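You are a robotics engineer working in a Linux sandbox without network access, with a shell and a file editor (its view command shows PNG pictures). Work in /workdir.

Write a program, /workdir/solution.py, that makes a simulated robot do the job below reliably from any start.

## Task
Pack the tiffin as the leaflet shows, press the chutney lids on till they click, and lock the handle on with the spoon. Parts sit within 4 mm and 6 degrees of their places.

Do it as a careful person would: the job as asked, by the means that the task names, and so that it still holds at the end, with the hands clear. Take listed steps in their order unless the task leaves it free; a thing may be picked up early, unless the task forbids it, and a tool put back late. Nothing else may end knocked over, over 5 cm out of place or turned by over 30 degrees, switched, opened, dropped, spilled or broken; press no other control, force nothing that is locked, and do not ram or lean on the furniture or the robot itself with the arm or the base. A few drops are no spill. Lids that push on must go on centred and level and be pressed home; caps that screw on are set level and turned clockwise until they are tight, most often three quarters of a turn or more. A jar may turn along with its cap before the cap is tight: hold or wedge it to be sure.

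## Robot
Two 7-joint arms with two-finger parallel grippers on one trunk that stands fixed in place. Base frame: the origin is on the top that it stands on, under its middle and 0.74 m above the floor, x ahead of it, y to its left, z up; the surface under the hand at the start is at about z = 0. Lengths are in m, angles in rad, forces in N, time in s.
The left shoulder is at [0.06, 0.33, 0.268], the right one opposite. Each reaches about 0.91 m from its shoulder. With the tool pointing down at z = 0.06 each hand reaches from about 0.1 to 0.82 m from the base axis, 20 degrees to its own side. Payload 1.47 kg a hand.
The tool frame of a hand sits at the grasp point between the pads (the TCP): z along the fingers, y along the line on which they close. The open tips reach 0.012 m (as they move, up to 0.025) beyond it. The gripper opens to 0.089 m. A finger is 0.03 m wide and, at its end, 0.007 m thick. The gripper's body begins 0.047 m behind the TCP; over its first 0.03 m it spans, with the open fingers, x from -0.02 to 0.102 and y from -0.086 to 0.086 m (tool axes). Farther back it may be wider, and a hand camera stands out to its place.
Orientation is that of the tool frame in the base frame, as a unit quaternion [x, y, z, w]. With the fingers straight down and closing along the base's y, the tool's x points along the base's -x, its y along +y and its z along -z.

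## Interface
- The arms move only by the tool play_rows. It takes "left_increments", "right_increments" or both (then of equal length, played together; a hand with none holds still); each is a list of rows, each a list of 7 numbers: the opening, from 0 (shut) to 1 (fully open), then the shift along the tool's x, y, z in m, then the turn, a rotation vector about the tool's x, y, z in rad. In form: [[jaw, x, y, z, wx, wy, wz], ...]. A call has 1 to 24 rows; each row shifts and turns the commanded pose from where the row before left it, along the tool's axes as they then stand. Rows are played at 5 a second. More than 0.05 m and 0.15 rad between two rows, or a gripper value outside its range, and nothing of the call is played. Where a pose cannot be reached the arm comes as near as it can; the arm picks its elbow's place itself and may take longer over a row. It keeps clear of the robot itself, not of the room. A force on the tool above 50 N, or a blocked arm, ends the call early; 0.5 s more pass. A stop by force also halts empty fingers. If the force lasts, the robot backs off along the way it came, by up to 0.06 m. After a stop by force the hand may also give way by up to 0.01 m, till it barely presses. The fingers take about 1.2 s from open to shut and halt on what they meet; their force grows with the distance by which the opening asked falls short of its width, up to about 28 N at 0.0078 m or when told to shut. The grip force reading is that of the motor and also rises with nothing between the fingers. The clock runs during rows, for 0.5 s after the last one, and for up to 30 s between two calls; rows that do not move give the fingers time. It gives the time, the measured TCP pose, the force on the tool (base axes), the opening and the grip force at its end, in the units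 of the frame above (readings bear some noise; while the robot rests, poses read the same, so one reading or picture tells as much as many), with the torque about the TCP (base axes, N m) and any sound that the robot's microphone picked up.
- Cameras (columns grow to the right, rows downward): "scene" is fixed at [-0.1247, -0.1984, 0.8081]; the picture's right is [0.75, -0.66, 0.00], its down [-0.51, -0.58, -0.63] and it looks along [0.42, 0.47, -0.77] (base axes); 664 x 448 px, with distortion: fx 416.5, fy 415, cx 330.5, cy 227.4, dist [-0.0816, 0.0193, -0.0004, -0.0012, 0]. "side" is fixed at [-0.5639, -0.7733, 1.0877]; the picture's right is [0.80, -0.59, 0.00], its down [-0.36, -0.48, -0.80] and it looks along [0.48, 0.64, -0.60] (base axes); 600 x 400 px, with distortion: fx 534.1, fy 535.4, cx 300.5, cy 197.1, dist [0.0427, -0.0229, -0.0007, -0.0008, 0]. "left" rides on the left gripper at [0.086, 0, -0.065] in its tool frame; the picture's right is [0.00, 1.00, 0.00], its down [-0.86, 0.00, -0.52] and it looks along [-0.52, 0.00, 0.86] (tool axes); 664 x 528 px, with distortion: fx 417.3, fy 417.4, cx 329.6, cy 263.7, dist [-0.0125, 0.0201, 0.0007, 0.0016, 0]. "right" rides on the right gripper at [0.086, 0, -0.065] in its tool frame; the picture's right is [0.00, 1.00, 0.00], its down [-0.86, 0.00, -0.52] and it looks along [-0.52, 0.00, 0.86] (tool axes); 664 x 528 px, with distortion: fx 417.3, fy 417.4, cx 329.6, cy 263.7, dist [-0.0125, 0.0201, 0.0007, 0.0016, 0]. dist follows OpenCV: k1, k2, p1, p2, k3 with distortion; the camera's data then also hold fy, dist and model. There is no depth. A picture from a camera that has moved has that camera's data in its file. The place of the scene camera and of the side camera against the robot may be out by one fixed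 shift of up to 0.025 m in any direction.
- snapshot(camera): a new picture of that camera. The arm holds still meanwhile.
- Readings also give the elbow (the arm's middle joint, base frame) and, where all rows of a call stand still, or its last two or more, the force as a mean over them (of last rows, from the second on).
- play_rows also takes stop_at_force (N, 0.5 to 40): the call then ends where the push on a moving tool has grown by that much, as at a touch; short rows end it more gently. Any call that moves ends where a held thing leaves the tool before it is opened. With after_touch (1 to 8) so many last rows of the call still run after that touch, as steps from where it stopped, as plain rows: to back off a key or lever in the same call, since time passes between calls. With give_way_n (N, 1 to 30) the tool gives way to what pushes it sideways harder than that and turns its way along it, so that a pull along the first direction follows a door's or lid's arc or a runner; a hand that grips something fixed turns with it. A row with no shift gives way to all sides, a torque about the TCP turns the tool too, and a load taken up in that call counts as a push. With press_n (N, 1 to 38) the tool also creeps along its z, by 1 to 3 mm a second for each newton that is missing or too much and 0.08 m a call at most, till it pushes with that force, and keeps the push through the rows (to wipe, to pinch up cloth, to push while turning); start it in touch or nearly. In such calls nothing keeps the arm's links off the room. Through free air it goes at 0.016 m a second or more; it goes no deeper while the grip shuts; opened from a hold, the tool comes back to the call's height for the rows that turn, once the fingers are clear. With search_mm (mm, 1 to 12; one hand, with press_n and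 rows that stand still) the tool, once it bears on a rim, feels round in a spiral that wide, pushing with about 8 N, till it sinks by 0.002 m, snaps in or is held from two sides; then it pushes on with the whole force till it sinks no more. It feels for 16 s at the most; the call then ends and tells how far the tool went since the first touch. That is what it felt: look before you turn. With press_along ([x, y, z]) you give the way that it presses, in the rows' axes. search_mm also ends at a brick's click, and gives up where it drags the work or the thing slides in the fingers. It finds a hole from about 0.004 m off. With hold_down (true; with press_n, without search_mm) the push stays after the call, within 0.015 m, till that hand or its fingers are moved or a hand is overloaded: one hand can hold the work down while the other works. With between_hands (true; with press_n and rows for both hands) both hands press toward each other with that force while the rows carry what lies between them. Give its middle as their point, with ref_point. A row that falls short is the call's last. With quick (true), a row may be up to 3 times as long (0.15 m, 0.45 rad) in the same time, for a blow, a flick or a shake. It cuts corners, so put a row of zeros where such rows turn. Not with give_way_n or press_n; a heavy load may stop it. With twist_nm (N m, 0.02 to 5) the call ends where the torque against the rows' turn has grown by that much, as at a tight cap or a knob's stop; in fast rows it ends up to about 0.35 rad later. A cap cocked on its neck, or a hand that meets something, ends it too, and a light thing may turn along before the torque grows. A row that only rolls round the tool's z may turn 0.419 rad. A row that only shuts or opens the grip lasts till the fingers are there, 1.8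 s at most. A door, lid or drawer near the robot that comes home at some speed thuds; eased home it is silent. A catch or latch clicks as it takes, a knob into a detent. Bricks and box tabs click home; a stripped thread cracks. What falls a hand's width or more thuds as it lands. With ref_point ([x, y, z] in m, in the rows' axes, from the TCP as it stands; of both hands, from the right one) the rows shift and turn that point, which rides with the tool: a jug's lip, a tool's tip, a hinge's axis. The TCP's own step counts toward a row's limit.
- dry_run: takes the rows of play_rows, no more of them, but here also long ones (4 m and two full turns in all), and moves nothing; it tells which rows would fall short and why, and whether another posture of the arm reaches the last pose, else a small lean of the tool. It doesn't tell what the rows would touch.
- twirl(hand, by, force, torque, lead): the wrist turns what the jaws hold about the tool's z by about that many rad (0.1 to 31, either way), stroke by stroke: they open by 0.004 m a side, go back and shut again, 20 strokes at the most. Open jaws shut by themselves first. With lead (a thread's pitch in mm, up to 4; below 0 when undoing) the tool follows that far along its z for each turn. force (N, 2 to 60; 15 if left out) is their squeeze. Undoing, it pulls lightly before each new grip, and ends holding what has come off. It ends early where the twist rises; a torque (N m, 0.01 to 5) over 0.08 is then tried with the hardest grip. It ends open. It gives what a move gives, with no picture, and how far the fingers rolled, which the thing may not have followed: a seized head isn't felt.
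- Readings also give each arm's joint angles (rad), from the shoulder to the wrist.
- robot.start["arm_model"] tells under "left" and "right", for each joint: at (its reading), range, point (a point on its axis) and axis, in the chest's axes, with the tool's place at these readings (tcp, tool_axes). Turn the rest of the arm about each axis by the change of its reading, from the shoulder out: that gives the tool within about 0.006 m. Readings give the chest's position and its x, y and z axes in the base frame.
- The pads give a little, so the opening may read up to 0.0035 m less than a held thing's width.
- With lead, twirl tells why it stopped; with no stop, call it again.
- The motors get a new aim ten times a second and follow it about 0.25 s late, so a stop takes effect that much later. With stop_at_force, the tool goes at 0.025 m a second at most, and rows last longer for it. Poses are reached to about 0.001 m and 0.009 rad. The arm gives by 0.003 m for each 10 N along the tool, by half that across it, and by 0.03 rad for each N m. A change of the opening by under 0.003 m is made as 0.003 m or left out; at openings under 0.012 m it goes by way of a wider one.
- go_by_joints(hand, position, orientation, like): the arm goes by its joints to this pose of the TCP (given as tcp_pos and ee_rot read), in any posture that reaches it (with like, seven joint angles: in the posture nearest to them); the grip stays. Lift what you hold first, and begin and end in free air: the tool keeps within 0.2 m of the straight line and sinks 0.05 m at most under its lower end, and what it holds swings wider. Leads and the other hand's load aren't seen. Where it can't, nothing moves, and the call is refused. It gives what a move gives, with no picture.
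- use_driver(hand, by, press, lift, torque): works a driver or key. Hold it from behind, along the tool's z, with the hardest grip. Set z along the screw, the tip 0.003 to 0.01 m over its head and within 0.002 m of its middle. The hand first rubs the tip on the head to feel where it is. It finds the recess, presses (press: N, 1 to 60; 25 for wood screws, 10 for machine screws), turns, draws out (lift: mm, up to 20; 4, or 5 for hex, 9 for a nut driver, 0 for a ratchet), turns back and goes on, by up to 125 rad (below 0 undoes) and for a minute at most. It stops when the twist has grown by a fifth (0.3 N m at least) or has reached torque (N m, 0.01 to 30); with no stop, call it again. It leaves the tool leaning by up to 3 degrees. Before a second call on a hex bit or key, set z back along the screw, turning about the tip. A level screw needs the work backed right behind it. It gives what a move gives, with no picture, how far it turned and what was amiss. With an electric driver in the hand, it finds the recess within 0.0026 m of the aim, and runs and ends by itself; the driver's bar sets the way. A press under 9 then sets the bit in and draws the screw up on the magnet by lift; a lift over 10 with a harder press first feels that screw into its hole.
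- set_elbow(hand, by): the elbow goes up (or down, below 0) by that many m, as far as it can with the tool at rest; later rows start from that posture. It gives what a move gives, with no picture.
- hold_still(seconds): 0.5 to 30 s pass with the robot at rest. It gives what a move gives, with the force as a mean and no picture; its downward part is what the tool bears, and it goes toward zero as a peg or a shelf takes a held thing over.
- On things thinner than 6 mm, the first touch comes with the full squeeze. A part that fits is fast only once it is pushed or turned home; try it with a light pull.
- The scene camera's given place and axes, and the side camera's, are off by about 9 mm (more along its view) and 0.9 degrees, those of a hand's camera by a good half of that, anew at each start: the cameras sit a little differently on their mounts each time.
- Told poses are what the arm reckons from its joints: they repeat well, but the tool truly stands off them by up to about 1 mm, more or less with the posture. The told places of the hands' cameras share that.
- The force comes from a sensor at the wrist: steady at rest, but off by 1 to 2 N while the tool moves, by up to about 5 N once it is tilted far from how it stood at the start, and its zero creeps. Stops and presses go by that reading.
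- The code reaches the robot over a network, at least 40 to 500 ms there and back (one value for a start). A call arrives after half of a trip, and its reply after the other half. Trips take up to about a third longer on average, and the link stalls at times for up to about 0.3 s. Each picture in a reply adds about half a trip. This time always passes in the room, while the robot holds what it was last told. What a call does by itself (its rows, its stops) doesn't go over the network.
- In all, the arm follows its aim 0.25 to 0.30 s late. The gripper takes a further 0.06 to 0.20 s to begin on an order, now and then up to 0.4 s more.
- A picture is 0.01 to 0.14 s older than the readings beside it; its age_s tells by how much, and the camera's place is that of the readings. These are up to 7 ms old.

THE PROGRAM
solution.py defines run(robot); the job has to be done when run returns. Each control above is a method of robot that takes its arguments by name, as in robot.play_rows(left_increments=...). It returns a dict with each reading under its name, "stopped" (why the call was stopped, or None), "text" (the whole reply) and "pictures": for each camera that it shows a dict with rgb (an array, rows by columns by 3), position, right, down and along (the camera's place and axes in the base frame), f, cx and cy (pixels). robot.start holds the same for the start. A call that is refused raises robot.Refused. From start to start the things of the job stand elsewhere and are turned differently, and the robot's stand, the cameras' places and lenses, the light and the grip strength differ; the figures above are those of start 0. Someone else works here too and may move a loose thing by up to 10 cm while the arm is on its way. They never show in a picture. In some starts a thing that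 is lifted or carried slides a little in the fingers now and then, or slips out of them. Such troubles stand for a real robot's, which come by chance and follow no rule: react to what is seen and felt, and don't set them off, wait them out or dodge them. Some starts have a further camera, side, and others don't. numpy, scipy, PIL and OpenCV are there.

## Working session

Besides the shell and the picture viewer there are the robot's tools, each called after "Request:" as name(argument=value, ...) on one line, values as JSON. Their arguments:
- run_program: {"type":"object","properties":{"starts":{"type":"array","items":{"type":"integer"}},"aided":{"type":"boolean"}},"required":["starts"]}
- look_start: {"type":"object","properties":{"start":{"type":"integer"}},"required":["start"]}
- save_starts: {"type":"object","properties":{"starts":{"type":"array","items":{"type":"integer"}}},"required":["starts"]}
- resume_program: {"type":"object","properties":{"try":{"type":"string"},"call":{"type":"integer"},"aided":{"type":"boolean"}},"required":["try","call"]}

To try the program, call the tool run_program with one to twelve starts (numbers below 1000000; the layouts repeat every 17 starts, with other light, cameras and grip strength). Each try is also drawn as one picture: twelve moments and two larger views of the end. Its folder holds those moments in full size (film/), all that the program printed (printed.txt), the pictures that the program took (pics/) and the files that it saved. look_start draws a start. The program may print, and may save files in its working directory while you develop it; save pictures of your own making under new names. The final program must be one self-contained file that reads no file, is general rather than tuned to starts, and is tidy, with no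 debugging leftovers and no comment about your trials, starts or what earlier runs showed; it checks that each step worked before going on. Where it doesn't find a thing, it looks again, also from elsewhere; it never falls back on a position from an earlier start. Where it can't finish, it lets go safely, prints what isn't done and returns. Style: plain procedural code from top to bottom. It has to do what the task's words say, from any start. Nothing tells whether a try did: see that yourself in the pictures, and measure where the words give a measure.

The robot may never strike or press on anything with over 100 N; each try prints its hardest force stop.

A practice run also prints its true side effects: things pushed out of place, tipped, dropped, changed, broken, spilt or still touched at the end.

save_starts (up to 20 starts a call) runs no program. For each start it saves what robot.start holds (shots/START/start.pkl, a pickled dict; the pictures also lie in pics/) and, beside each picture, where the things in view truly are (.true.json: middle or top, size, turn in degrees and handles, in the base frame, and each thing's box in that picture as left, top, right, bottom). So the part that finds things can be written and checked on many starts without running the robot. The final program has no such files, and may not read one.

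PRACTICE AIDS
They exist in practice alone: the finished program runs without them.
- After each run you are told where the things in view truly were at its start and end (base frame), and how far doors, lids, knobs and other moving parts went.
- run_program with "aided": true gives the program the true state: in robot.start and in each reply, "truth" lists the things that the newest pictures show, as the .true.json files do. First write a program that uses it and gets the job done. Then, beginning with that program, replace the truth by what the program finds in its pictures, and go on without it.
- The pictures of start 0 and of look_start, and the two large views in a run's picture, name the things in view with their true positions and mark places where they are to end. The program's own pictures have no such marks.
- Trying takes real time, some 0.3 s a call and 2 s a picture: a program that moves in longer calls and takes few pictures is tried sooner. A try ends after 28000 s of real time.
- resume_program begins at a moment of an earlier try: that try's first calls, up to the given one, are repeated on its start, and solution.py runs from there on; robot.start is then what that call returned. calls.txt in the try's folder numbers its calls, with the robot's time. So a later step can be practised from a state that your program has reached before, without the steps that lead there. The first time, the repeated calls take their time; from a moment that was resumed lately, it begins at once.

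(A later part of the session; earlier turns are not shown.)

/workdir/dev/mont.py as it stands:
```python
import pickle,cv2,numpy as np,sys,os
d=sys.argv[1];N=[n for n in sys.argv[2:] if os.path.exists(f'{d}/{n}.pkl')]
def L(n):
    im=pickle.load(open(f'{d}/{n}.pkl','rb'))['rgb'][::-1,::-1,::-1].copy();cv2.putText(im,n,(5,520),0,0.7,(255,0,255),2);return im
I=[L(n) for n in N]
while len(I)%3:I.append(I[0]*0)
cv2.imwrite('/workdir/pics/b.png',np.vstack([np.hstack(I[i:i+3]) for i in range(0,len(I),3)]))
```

Request:
run_program(starts=[12], aided=true)

```text
start 12: the program ran to its end; ended at 321 s after 176 calls; force stops 0; side effects: tiffin roll2 broken; picture: runs/008_start12/film.png
truly, at the start (base frame, m): tiffin carrier middle [0.304, 0.165, 0.09], turned -91.0 degrees; two-part tiffin tin middle [0.207, 0.36, 0.025], turned 78.0 degrees; two-part tiffin tin middle [0.287, 0.542, 0.025], turned -75.0 degrees; four-part tiffin tin middle [0.492, 0.499, 0.025], turned 89.0 degrees; shallow tiffin cover middle [0.433, 0.331, 0.009], turned -85.0 degrees; carrying handle middle [0.464, 0.109, 0.025], turned 0.0 degrees; locking spoon middle [0.509, -0.081, 0.019], turned -90.0 degrees; cheela roll middle [0.323, -0.006, 0.015], turned -8.0 degrees; cheela roll middle [0.316, -0.066, 0.015], turned -3.0 degrees; laddu middle [0.279, -0.121, 0.019], turned 84.0 degrees; laddu middle [0.272, -0.183, 0.019], turned 154.0 degrees; laddu middle [0.341, -0.128, 0.019], turned -136.0 degrees; laddu middle [0.334, -0.19, 0.019], turned -66.0 degrees; mint chutney pot middle [0.323, 0.299, 0.014], turned -83.0 degrees; tomato chutney pot middle [0.455, -0.023, 0.014], turned 4.0 degrees; chutney pot lid middle [0.585, -0.149, 0.005], turned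 -102.0 degrees
truly, at the end (base frame, m): tiffin carrier middle [0.304, 0.165, 0.09], turned -91.0 degrees; two-part tiffin tin middle [0.207, 0.36, 0.025], turned 78.0 degrees; two-part tiffin tin middle [0.287, 0.542, 0.025], turned -75.0 degrees; four-part tiffin tin middle [0.492, 0.499, 0.025], turned 89.0 degrees; shallow tiffin cover middle [0.433, 0.331, 0.009], turned -85.0 degrees; carrying handle middle [0.464, 0.109, 0.025], turned 0.0 degrees; locking spoon middle [0.509, -0.081, 0.019], turned -90.0 degrees; cheela roll middle [0.323, -0.006, 0.015], turned -7.0 degrees; cheela roll middle [0.317, -0.066, 0.015], turned -3.0 degrees; laddu middle [0.272, -0.124, 0.018], turned 88.0 degrees; laddu middle [0.274, -0.192, 0.018], turned 159.0 degrees; laddu middle [0.351, -0.131, 0.018], turned -132.0 degrees; laddu middle [0.342, -0.182, 0.018], turned -62.0 degrees; mint chutney pot middle [0.324, 0.299, 0.014], turned -83.0 degrees; tomato chutney pot middle [0.458, -0.023, 0.014], turned 5.0 degrees; chutney pot lid middle [0.458, -0.023, 0.026], turned -102.0 degrees
ts allow a turn about the tool's z of: [6.283, -1.222]", 'head pan, tilt: [0.38, 1.004]']
[0.4543, -0.0229, 0.0498] [0.1, 0.4, -0.2] 0.0448 [0.456, -0.024, 0.029] ["right joints allow a turn about the tool's z of: [6.283, -1.222]", 'head pan, tilt: [0.38, 1.004]']
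[0.4545, -0.0227, 0.0489] [-0.1, 0.3, -0.4] 0.0448 [0.456, -0.023, 0.029] ["right joints allow a turn about the tool's z of: [6.283, -1.222]", 'head pan, tilt: [0.38, 1.004]']
[0.4547, -0.0229, 0.0476] [-0.1, 0.3, -0.2] 0.0448 [0.456, -0.023, 0.028] ["right joints allow a turn about the tool's z of: [6.283, -1.222]", 'head pan, tilt: [0.38, 1.004]']
[0.4544, -0.0229, 0.047] [0.0, 0.2, -0.2] 0.0448 [0.456, -0.024, 0.026] ["right joints allow a turn about the tool's z of: [6.283, -1.222]", 'head pan, tilt: [0.38, 1.004]']
[0.4551, -0.0227, 0.0459] [-0.2, -0.2, 1.7] 0.0448 [0.457, -0.023, 0.026] ["right joints allow a turn about the tool's z of: [6.283, -1.222]", 'head pan, tilt: [0.38, 1.004]']
[0.4552, -0.0226, 0.0459] [-0.7, -0.7, 4.5] 0.0448 [0.457, -0.023, 0.026] ["right joints allow a turn about the tool's z of: [6.283, -1.222]", 'head pan, tilt: [0.38, 1.004]']
[0.4552, -0.0226, 0.0458] [-0.3, -0.5, 6.2] 0.0448 [0.457, -0.023, 0.026] ["right joints allow a turn about the tool's z of: [6.283, -1.222]", 'head pan, tilt: [0.38, 1.004]']
[0.4552, -0.0225, 0.0458] [-1.2, -1.2, 8.2] 0.0448 [0.457, -0.023, 0.026] ["right joints allow a turn about the tool's z of: [6.283, -1.222]", 'head pan, tilt: [0.38, 1.004]']
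[0.4555, -0.0222, 0.0457] [-1.7, -1.8, 10.4] 0.0448 [0.457, -0.023, 0.026] ["right joints allow a turn about the tool's z of: [6.283, -1.222]", 'head pan, tilt: [0.38, 1.004]']
[0.456, -0.022, 0.0457] [-3.7, -1.7, 13.5] 0.0448 [0.458, -0.023, 0.026] ["right joints allow a turn about the tool's z of: [6.283, -1.222]", 'head pan, tilt: [0.38, 1.004]']
[0.4565, -0.0217, 0.0455] [-4.0, -1.7, 14.7] 0.0448 [0.458, -0.022, 0.026] ["right joints allow a turn about the tool's z of: [6.283, -1.222]", 'head pan, tilt: [0.38, 1.004]']
short right [ 0.4564 -0.022   0.0955] [ 0.4554 -0.0227  0.0906]
[([0.458, -0.023, 0.026], -102.0, 0, {'size': [0.046, 0.046, 0.01]})] [([0.458, -0.023, 0.014], 5.0, 0, {'size': [0.04, 0.04, 0.028]})]
unsafe right [ 0.4 -0.3  0.3] [ 0.088  -0.4696  0.      2.2807  0.      1.3305 -3.0536] 0.2100000363636215
pot (0.042, 0.042, 0.0, [0.0, 0.1, -0.5])
pot (0.039, 0.0392, 0.6, [0.1, 0.2, -0.3])
pot (0.036, 0.0384, 7.8, [0.1, 0.1, 0.2])
pot (0.033, 0.038, 17.4, [0.0, 0.2, 0.5])
```

```bash
cd /workdir; cat runs/008*/printed.txt | cut -c1-320; python3 dev/mont.py runs/008_start12 laddu laddu2 laddu3 roll roll2 roll3 lid2 lid3 pot
```

```text
   8.8 [([0.279, -0.121, 0.019], 0), ([0.272, -0.183, 0.019], 0), ([0.341, -0.128, 0.019], 0), ([0.334, -0.19, 0.019], 0)]
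   42.2 [([0.279, -0.121, 0.019], 0), ([0.272, -0.183, 0.019], 0), ([0.341, -0.128, 0.019], 0), ([0.334, -0.19, 0.019], 0)]
   59.4 [([0.279, -0.121, 0.019], 0), ([0.272, -0.183, 0.019], 0), ([0.341, -0.128, 0.019], 0), ([0.334, -0.19, 0.019], 0)]
laddu (0.034, 0.034, 0.0, [0.0, 0.1, -0.2])
laddu (0.031, 0.032, 1.6, [0.0, 0.1, 0.0])
laddu (0.028, 0.032, 12.0, [-0.1, 0.1, 0.2])
   71.5 [([0.279, -0.122, 0.07], 0), ([0.272, -0.183, 0.019], 0), ([0.341, -0.128, 0.019], 0), ([0.334, -0.19, 0.019], 0)]
   80.2 [([0.279, -0.121, 0.019], 0), ([0.272, -0.183, 0.019], 0), ([0.341, -0.128, 0.019], 0), ([0.334, -0.19, 0.019], 0)]
   83.0 [([0.279, -0.121, 0.019], 0), ([0.272, -0.183, 0.019], 0), ([0.341, -0.128, 0.019], 0), ([0.334, -0.19, 0.019], 0)]
   85.7 [([0.279, -0.121, 0.019], 0), ([0.272, -0.183, 0.019], 0), ([0.341, -0.128, 0.019], 0), ([0.334, -0.19, 0.019], 0)]
   90.3 [([0.279, -0.121, 0.019], 0), ([0.272, -0.183, 0.019], 0), ([0.341, -0.128, 0.019], 0), ([0.334, -0.19, 0.019], 0)]
   123.9 [([0.279, -0.121, 0.019], 0), ([0.272, -0.183, 0.019], 0), ([0.341, -0.128, 0.019], 0), ([0.334, -0.19, 0.019], 0)]
roll (0.03, 0.03, 0.0, [-0.2, 0.2, -0.2])
roll (0.027, 0.0272, 1.2, [-0.1, 0.4, 0.0])
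roll (0.024, 0.0244, 2.5, [-0.2, 0.2, 0.3])
[([0.322, -0.006, 0.065], -8.0, 0, {'size': [0.084, 0.028, 0.022]}), ([0.316, -0.066, 0.015], -3.0, 0, {'size': [0.084, 0.028, 0.022]})]
   151.9 [([0.279, -0.121, 0.019], 0), ([0.272, -0.183, 0.019], 0), ([0.341, -0.128, 0.019], 0), ([0.334, -0.19, 0.019], 0)]
roll (0.028, 0.028, 0.0, [0.0, 0.2, -0.3])
roll (0.025, 0.0256, 0.4, [-0.1, 0.3, -0.2])
roll (0.022, 0.0212, 0.0, [-0.1, 0.4, -0.4])
roll (0.019, 0.0208, 4.6, [-0.2, 0.2, -0.2])
roll (0.016, 0.0192, 11.2, [-0.1, 0.4, 0.0])
roll (0.0, 0.012, 21.9, [-0.3, 0.4, -0.3])
[([0.322, -0.006, 0.015], -8.0, 0, {'size': [0.084, 0.028, 0.022]}), ([0.316, -0.067, 0.065], -3.0, 0, {'size': [0.084, 0.028, 0.022]})]
[([0.322, -0.006, 0.015], -8.0, 0, {'size': [0.084, 0.028, 0.022]}), ([0.316, -0.066, 0.015], -3.0, 0, {'size': [0.084, 0.028, 0.022]})]
   200.4 [([0.271, -0.124, 0.018], 35), ([0.272, -0.183, 0.019], 0), ([0.349, -0.131, 0.018], 35), ([0.34, -0.183, 0.018], 35)]
laddu (0.032, 0.0316, 0.0, [-0.3, 0.2, -0.3])
laddu (0.029, 0.0312, 5.6, [-0.1, 0.2, 0.1])
laddu (0.026, 0.0312, 15.7, [-0.2, 0.2, 0.1])
laddu (0.023, 0.0312, 26.9, [-0.3, 0.0, -0.1])
laddu (0.02, 0.0312, 27.1, [-0.2, 0.2, 0.1])
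laddu (0.0, 0.0312, 27.4, [-0.2, 0.1, -0.1])
   220.2 [([0.27, -0.124, 0.018], 35), ([0.272, -0.192, 0.018], 35), ([0.349, -0.131, 0.018], 35), ([0.34, -0.183, 0.067], 35)]
[([0.272, -0.124, 0.018], 88.0, 35, {'size': [0.033, 0.033, 0.031]}), ([0.274, -0.192, 0.018], 159.0, 35, {'size': [0.033, 0.033, 0.031]}), ([0.351, -0.131, 0.018], -132.0, 35, {'size': [0.033, 0.033, 0.031]}), ([0.342, -0.182, 0.018], -62.0, 35, {'size': [0.033, 0.033, 0.031]})]
[([0.585, -0.149, 0.005], -102.0, 0, {'size': [0.046, 0.046, 0.01]})]
lid (0.047, 0.0468, 0.0, [0.1, 0.3, -0.1])
lid (0.044, 0.0448, 1.7, [0.0, 0.1, -0.1])
lid (0.041, 0.0448, 15.6, [0.1, 0.1, 0.1])
lid (0.038, 0.0448, 27.4, [-0.1, 0.0, -0.3])
[0.4548, -0.023, 0.0609] [-0.2, 0.5, -0.4] 0.0448 [0.457, -0.024, 0.041] ["right joints allow a turn about the tool's z of: [6.283, -1.222]", 'head pan, tilt: [0.38, 1.004]']
[0.455, -0.0232, 0.0598] [0.2, 0.4, -0.4] 0.0448 [0.457, -0.024, 0.039] ["right joints allow a turn about the tool's z of: [6.283, -1.222]", 'head pan, tilt: [0.38, 1.004]']
[0.4551, -0.023, 0.0587] [0.0, -0.1, -0.3] 0.0448 [0.456, -0.024, 0.038] ["right joints allow a turn about the tool's z of: [6.283, -1.222]", 'head pan, tilt: [0.38, 1.004]']
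[0.4549, -0.0229, 0.0577] [0.0, 0.2, -0.3] 0.0448 [0.456, -0.024, 0.037] ["right joints allow a turn about the tool's z of: [6.283, -1.222]", 'head pan, tilt: [0.38, 1.004]']
[0.4548, -0.0231, 0.0554] [0.0, 0.3, -0.6] 0.0448 [0.456, -0.024, 0.035] ["right joints allow a turn about the tool's z of: [6.283, -1.222]", 'head pan, tilt: [0.38, 1.004]']
[0.4549, -0.0231, 0.0545] [0.1, 0.2, -0.4] 0.0448 [0.456, -0.024, 0.034] ["right joints allow a turn about the tool's z of: [6.283, -1.222]", 'head pan, tilt: [0.38, 1.004]']
[0.4548, -0.0231, 0.0535] [0.1, 0.3, -0.3] 0.0448 [0.456, -0.024, 0.033] ["right joints allow a turn about the tool's z of: [6.283, -1.222]", 'head pan, tilt: [0.38, 1.004]']
[0.4548, -0.023, 0.0527] [0.0, 0.8, 0.5] 0.0448 [0.456, -0.024, 0.032] ["right joints allow a turn about the tool's z of: [6.283, -1.222]", 'head pan, tilt: [0.38, 1.004]']
[0.4547, -0.0229, 0.0524] [-0.6, 0.5, 2.2] 0.0448 [0.456, -0.023, 0.032] ["right joints allow a turn about the tool's z of: [6.283, -1.222]", 'head pan, tilt: [0.38, 1.004]']
[0.4543, -0.0229, 0.0498] [0.1, 0.4, -0.2] 0.0448 [0.456, -0.024, 0.029] ["right joints allow a turn about the tool's z of: [6.283, -1.222]", 'head pan, tilt: [0.38, 1.004]']
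[0.4545, -0.0227, 0.0489] [-0.1, 0.3, -0.4] 0.0448 [0.456, -0.023, 0.029] ["right joints allow a turn about the tool's z of: [6.283, -1.222]", 'head pan, tilt: [0.38, 1.004]']
[0.4547, -0.0229, 0.0476] [-0.1, 0.3, -0.2] 0.0448 [0.456, -0.023, 0.028] ["right joints allow a turn about the tool's z of: [6.283, -1.222]", 'head pan, tilt: [0.38, 1.004]']
[0.4544, -0.0229, 0.047] [0.0, 0.2, -0.2] 0.0448 [0.456, -0.024, 0.026] ["right joints allow a turn about the tool's z of: [6.283, -1.222]", 'head pan, tilt: [0.38, 1.004]']
[0.4551, -0.0227, 0.0459] [-0.2, -0.2, 1.7] 0.0448 [0.457, -0.023, 0.026] ["right joints allow a turn about the tool's z of: [6.283, -1.222]", 'head pan, tilt: [0.38, 1.004]']
[0.4552, -0.0226, 0.0459] [-0.7, -0.7, 4.5] 0.0448 [0.457, -0.023, 0.026] ["right joints allow a turn about the tool's z of: [6.283, -1.222]", 'head pan, tilt: [0.38, 1.004]']
[0.4552, -0.0226, 0.0458] [-0.3, -0.5, 6.2] 0.0448 [0.457, -0.023, 0.026] ["right joints allow a turn about the tool's z of: [6.283, -1.222]", 'head pan, tilt: [0.38, 1.004]']
[0.4552, -0.0225, 0.0458] [-1.2, -1.2, 8.2] 0.0448 [0.457, -0.023, 0.026] ["right joints allow a turn about the tool's z of: [6.283, -1.222]", 'head pan, tilt: [0.38, 1.004]']
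[0.4555, -0.0222, 0.0457] [-1.7, -1.8, 10.4] 0.0448 [0.457, -0.023, 0.026] ["right joints allow a turn about the tool's z of: [6.283, -1.222]", 'head pan, tilt: [0.38, 1.004]']
[0.456, -0.022, 0.0457] [-3.7, -1.7, 13.5] 0.0448 [0.458, -0.023, 0.026] ["right joints allow a turn about the tool's z of: [6.283, -1.222]", 'head pan, tilt: [0.38, 1.004]']
[0.4565, -0.0217, 0.0455] [-4.0, -1.7, 14.7] 0.0448 [0.458, -0.022, 0.026] ["right joints allow a turn about the tool's z of: [6.283, -1.222]", 'head pan, tilt: [0.38, 1.004]']
short right [ 0.4564 -0.022   0.0955] [ 0.4554 -0.0227  0.0906]
[([0.458, -0.023, 0.026], -102.0, 0, {'size': [0.046, 0.046, 0.01]})] [([0.458, -0.023, 0.014], 5.0, 0, {'size': [0.04, 0.04, 0.028]})]
unsafe right [ 0.4 -0.3  0.3] [ 0.088  -0.4696  0.      2.2807  0.      1.3305 -3.0536] 0.2100000363636215
pot (0.042, 0.042, 0.0, [0.0, 0.1, -0.5])
pot (0.039, 0.0392, 0.6, [0.1, 0.2, -0.3])
pot (0.036, 0.0384, 7.8, [0.1, 0.1, 0.2])
pot (0.033, 0.038, 17.4, [0.0, 0.2, 0.5])
```

View /workdir/pics/b.png

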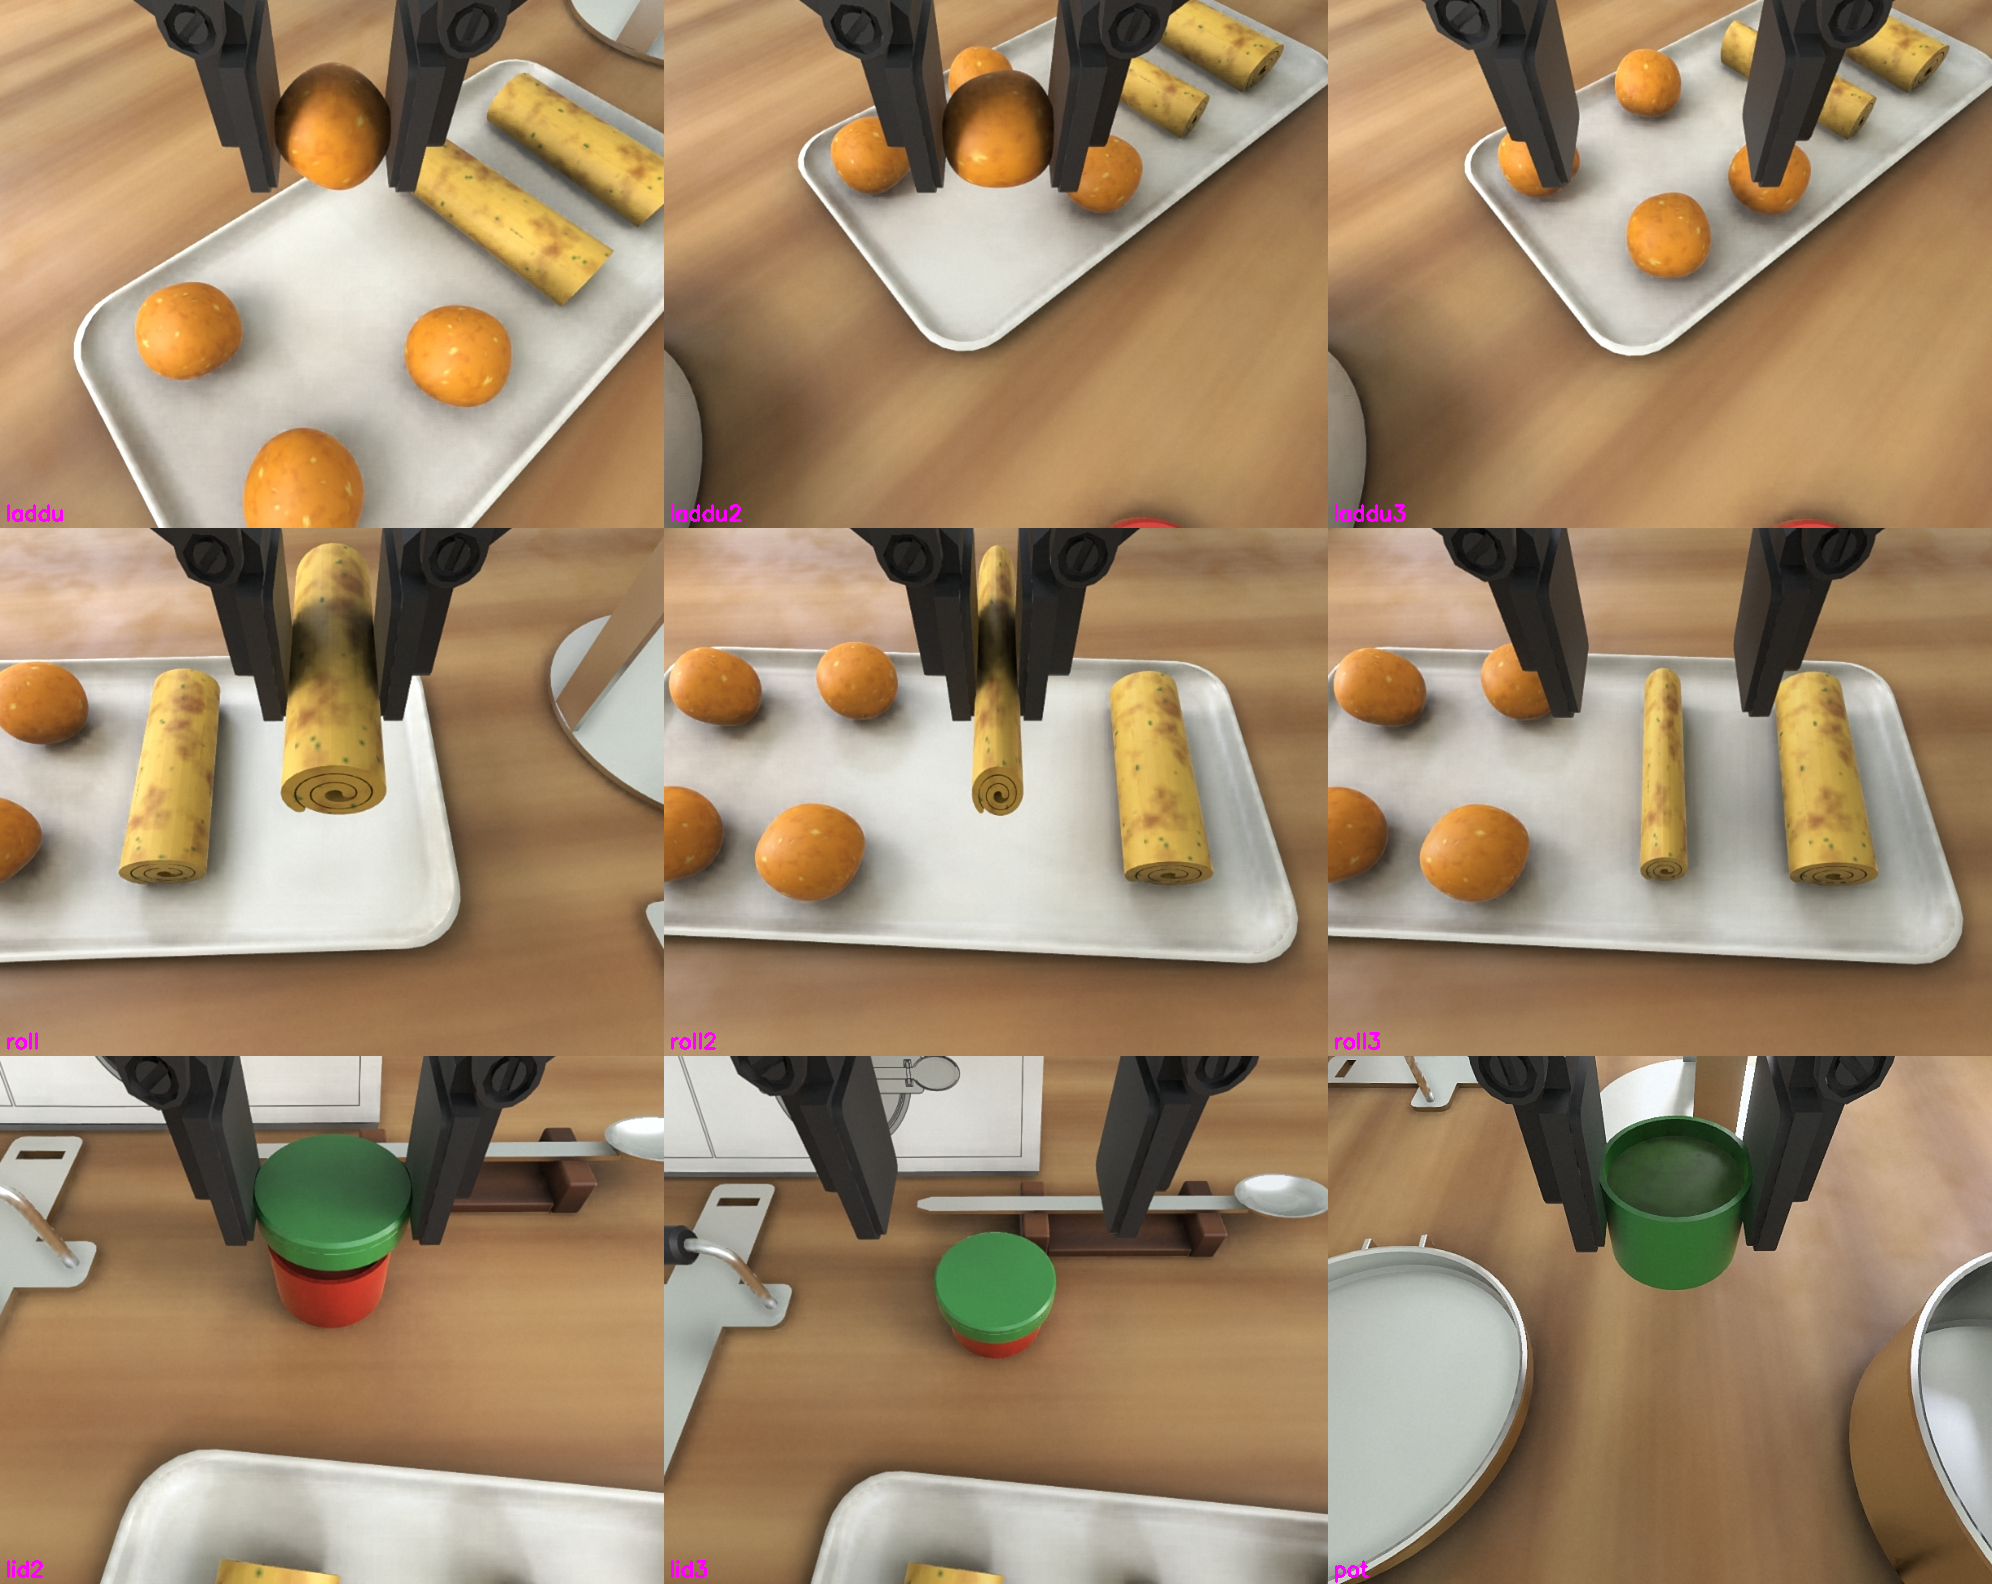

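```bash
cd /workdir; ls; ls dev runs; cat dev/x_base.py dev/x_kin.py dev/x_safe.py dev/x_wrap.py
```

```text
dev
pics
runs
shots
solution.py
start0
t1.py
t10.py
t11.py
t12.py
t2.py
t3.py
t4.py
t5.py
t6.py
t7.py
t8.py
t9.py
dev:
calx.py
gridf.py
mont.py
x_all.py
x_all2.py
x_base.py
x_kin.py
x_safe.py
x_wrap.py

runs:
002_start0
003_start3
004_start0
005_start12
006_start12
007_start12
008_start12
import numpy as np, cv2, pickle
from scipy.spatial.transform import Rotation as Rot
S={}
def pose(h):
    r=S['r'];return np.array(r[h+'_tcp_pos']),Rot.from_quat(r[h+'_ee_rot']).as_matrix()
def down(yaw=0,pitch=0):
    return Rot.from_euler('z',yaw,degrees=True).as_matrix()@Rot.from_euler('y',-pitch,degrees=True).as_matrix()@np.diag([-1.,1,-1])
def move(h,p,R=None,jaw=None,step=0.04,**kw):
    robot=S['robot']
    p0,R0=pose(h)
    if R is None:R=R0
    if jaw is None: jaw=S.get(h+'jaw',1.)
    S[h+'jaw']=jaw
    p=np.array(p,float)
    w=Rot.from_matrix(R0.T@R).as_rotvec()
    n=int(max(1,np.ceil(np.linalg.norm(p-p0)/step),np.ceil(np.linalg.norm(w)/0.14)))
    rows=[]
    for i in range(n):
        Ri=R0@Rot.from_rotvec(w*i/n).as_matrix()
        rows.append([jaw,*(Ri.T@(p-p0)/n),*(w/n)])
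    for i in range(0,n,24):
        S['r']=robot.play_rows(**{h+'_increments':[[float(x) for x in r] for r in rows[i:i+24]]},**kw)
        if S['r']['stopped']: print('STOP',S['r']['stopped']);break
    e=np.linalg.norm(pose(h)[0]-p)
    if e>0.003: print('short',h,p,pose(h)[0])
    return S['r']
CAM=np.array([0.086,0,-0.065]);AL=np.array([-0.519,0,0.855])
def snap(h,name):
    r=S['robot'].snapshot(camera=h)
    p=r['pictures'][h];p['tcp']=pose(h) if h in('left','right') else None;p['truth']=r.get('truth')
    pickle.dump(p,open(name+'.pkl','wb'))
    return r
def view(h,t,dist,yaw=0,pitch=0,name=None):
    R=down(yaw,pitch)
    a=np.array([-0.36,0,0.933])
    move(h,np.array(t)-R@(CAM+a*dist),R)
    return snap(h,name)
SHOULDER={'left':np.array([0.06,0.33,0.268]),'right':np.array([0.06,-0.33,0.268])}
LINKS=np.array([(0,0,0),(0,0,0),(0,0,0),(0.0525,0,0.293),(-0.0775,0,0.3425),(0,0,0),(-0.076,0,0.097)])
def rz(a):
    c,s=np.cos(a),np.sin(a);return np.array([[c,-s,0],[s,c,0],[0,0,1]])
def ry(a):
    c,s=np.cos(a),np.sin(a);return np.array([[c,0,s],[0,1,0],[-s,0,c]])
def frames(h,q):
    sg=-1 if h=='left' else 1
    p=SHOULDER[h];R=np.eye(3);out=[]
    for i in range(7):
        p=p+R@LINKS[i];R=R@(ry(q[i]) if i%2 else rz(sg*q[i]));out.append((p,R))
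    out.append((p+R[:,2]*0.1498,R@np.diag([-1.,-1,1])))
    return out
def ik(h,p,R,q3=0.):
    sg=-1 if h=='left' else 1
    w=p-0.2468*R[:,2]-SHOULDER[h]
    az=np.arctan2(w[1],w[0])
    x=rz(-az)@R[:,0]
    q=np.array([sg*az-q3,-0.2,q3,2.0,0,1.34,-sg*np.arctan2(x[1],x[0])])
    for it in range(100):
        F=frames(h,q)
        e=np.r_[p-F[7][0],0.3*Rot.from_matrix(R@F[7][1].T).as_rotvec()]
        if np.linalg.norm(e)<1e-5:break
        J=np.zeros((6,7))
        for i in (0,1,3,4,5,6):
            a=F[i][1][:,1] if i%2 else sg*F[i][1][:,2]
            J[:,i]=np.r_[np.cross(a,F[7][0]-F[i][0]),0.3*a]
        d=J.T@np.linalg.solve(J@J.T+1e-4*np.eye(6),e);q=q+d/max(1,abs(d).max()/0.3)
    q[6]=(q[6]+np.pi)%(2*np.pi)-np.pi
    return q
def go(h,p,R,q3=0.):
    p=np.array(p,float);q=ik(h,p,R,q3)
    if abs(q[6])>2.95 or q[3]>3.1: print('skip',h,p,q);return False
    try:
        S['r']=S['robot'].go_by_joints(hand=h,position=p.tolist(),orientation=Rot.from_matrix(R).as_quat().tolist(),like=q.tolist())
    except S['robot'].Refused as e:
        print('refused',h,p.round(3),q.round(2),e);return False
    r=S['r']
    print('go',h,r['time_s'],q.round(2),(r[h+'_joint angles']-q).round(3),((pose(h)[0]-p)*1000).round(1),r['stopped'])
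    return True
def gview(h,t,dist,yaw=0,pitch=0,name=None,q3=0.):
    R=down(yaw,pitch)
    a=np.array([-0.36,0,0.933])
    if go(h,np.array(t)-R@(CAM+a*dist),R,q3): snap(h,name)
np.set_printoptions(precision=4,suppress=True,linewidth=170)
WORLD=dict(wx=0.72,wy=0.66,lx=0.54,ly=(-0.05,0.41),car=(0.30,0.16))
def balls(h,q):
    F=frames(h,q);B=[]
    def add(i,a,r):B.append((*(F[i][0]+F[i][1]@np.array(a)),r))
    add(2,(0,0,0.27),0.07);add(3,(0,0,0),0.09);add(3,(-0.0775,0,0.05),0.06);add(3,(-0.0775,0,0.2),0.06);add(4,(0,0,0),0.08);add(6,(0,0,-0.1),0.06)
    add(7,(0,0,-0.15),0.05);add(7,(0.09,0,-0.07),0.025);add(7,(0,0.05,0),0.02);add(7,(0,-0.05,0),0.02);add(7,(0,0.06,-0.06),0.03);add(7,(0,-0.06,-0.06),0.03);add(7,(-0.05,0,-0.1),0.04)
    return np.array(B)
def clear(h,q):
    B=balls(h,q);x,y,z,r=B.T;W=WORLD
    d=[W['wx']-x-r,W['wy']-y-r,z-r-0.055,np.maximum.reduce([z-0.28,W['ly'][0]-y,y-W['ly'][1],(W['lx']-x)*0.91+0.41*z])-r,
       np.maximum.reduce([z-0.18,abs(x-W['car'][0])-0.012,abs(y-W['car'][1])-0.065])-r]
    return np.min(d)
def pathclear(h,a,b): return min(clear(h,a+(b-a)*t) for t in np.linspace(0,1,40))
def sgo(h,p,R,q3=0.):
    p=np.array(p,float);q=ik(h,p,R,q3);q0=np.array(S['r'][h+'_joint angles'])
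    if clear(h,q)<0.005 or abs(q[6])>2.95 or q[3]>3.1: print('unsafe',h,p,q,clear(h,q));return False
    if pathclear(h,q0,q)<0.003:
        p0,R0=pose(h)
        for dz in (0.1,0.2,0.3):
            a=ik(h,p0+[0,0,dz],R0);b=ik(h,p+[0,0,dz],R)
            if min(pathclear(h,q0,a),pathclear(h,a,b),pathclear(h,b,q))>0.003:
                go(h,p0+[0,0,dz],R0);go(h,p+[0,0,dz],R);break
        else: print('nopath',h,p);return False
    return go(h,p,R,q3)
def sview(h,t,dist,yaw=0,pitch=0,name=None,q3=0.):
    R=down(yaw,pitch)
    if sgo(h,np.array(t)-R@(CAM+np.array([-0.36,0,0.933])*dist),R,q3): snap(h,name)
    else: print('  missed',name)
def setup(robot):
    S['r']=robot.start
    def keep(f):
        def g(**k):
            r=f(**k);S['r']={**S['r'],**r};return S['r']
        return g
    class W: pass
    w=W();w.Refused=robot.Refused;w.snapshot=robot.snapshot
    for n in('go_by_joints','play_rows','hold_still'):setattr(w,n,keep(getattr(robot,n)))
    S['robot']=w;return w
def snap(h,name):
    S['robot'].hold_still(seconds=0.5)
    r=S['robot'].snapshot(camera=h)
    p=r['pictures'][h];p['tcp']=pose(h) if h in('left','right') else None;p['truth']=r.get('truth');p['state']={k:v for k,v in S['r'].items() if k not in('pictures','truth')}
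    pickle.dump(p,open(name+'.pkl','wb'))
    return r
def rel(h,p):
    t,R=pose(h);Rc=np.c_[p['right'],p['down'],p['along']]
    return (np.r_[R.T@(p['position']-t),Rot.from_matrix(R.T@Rc).as_rotvec()]*1000).round(1)
```

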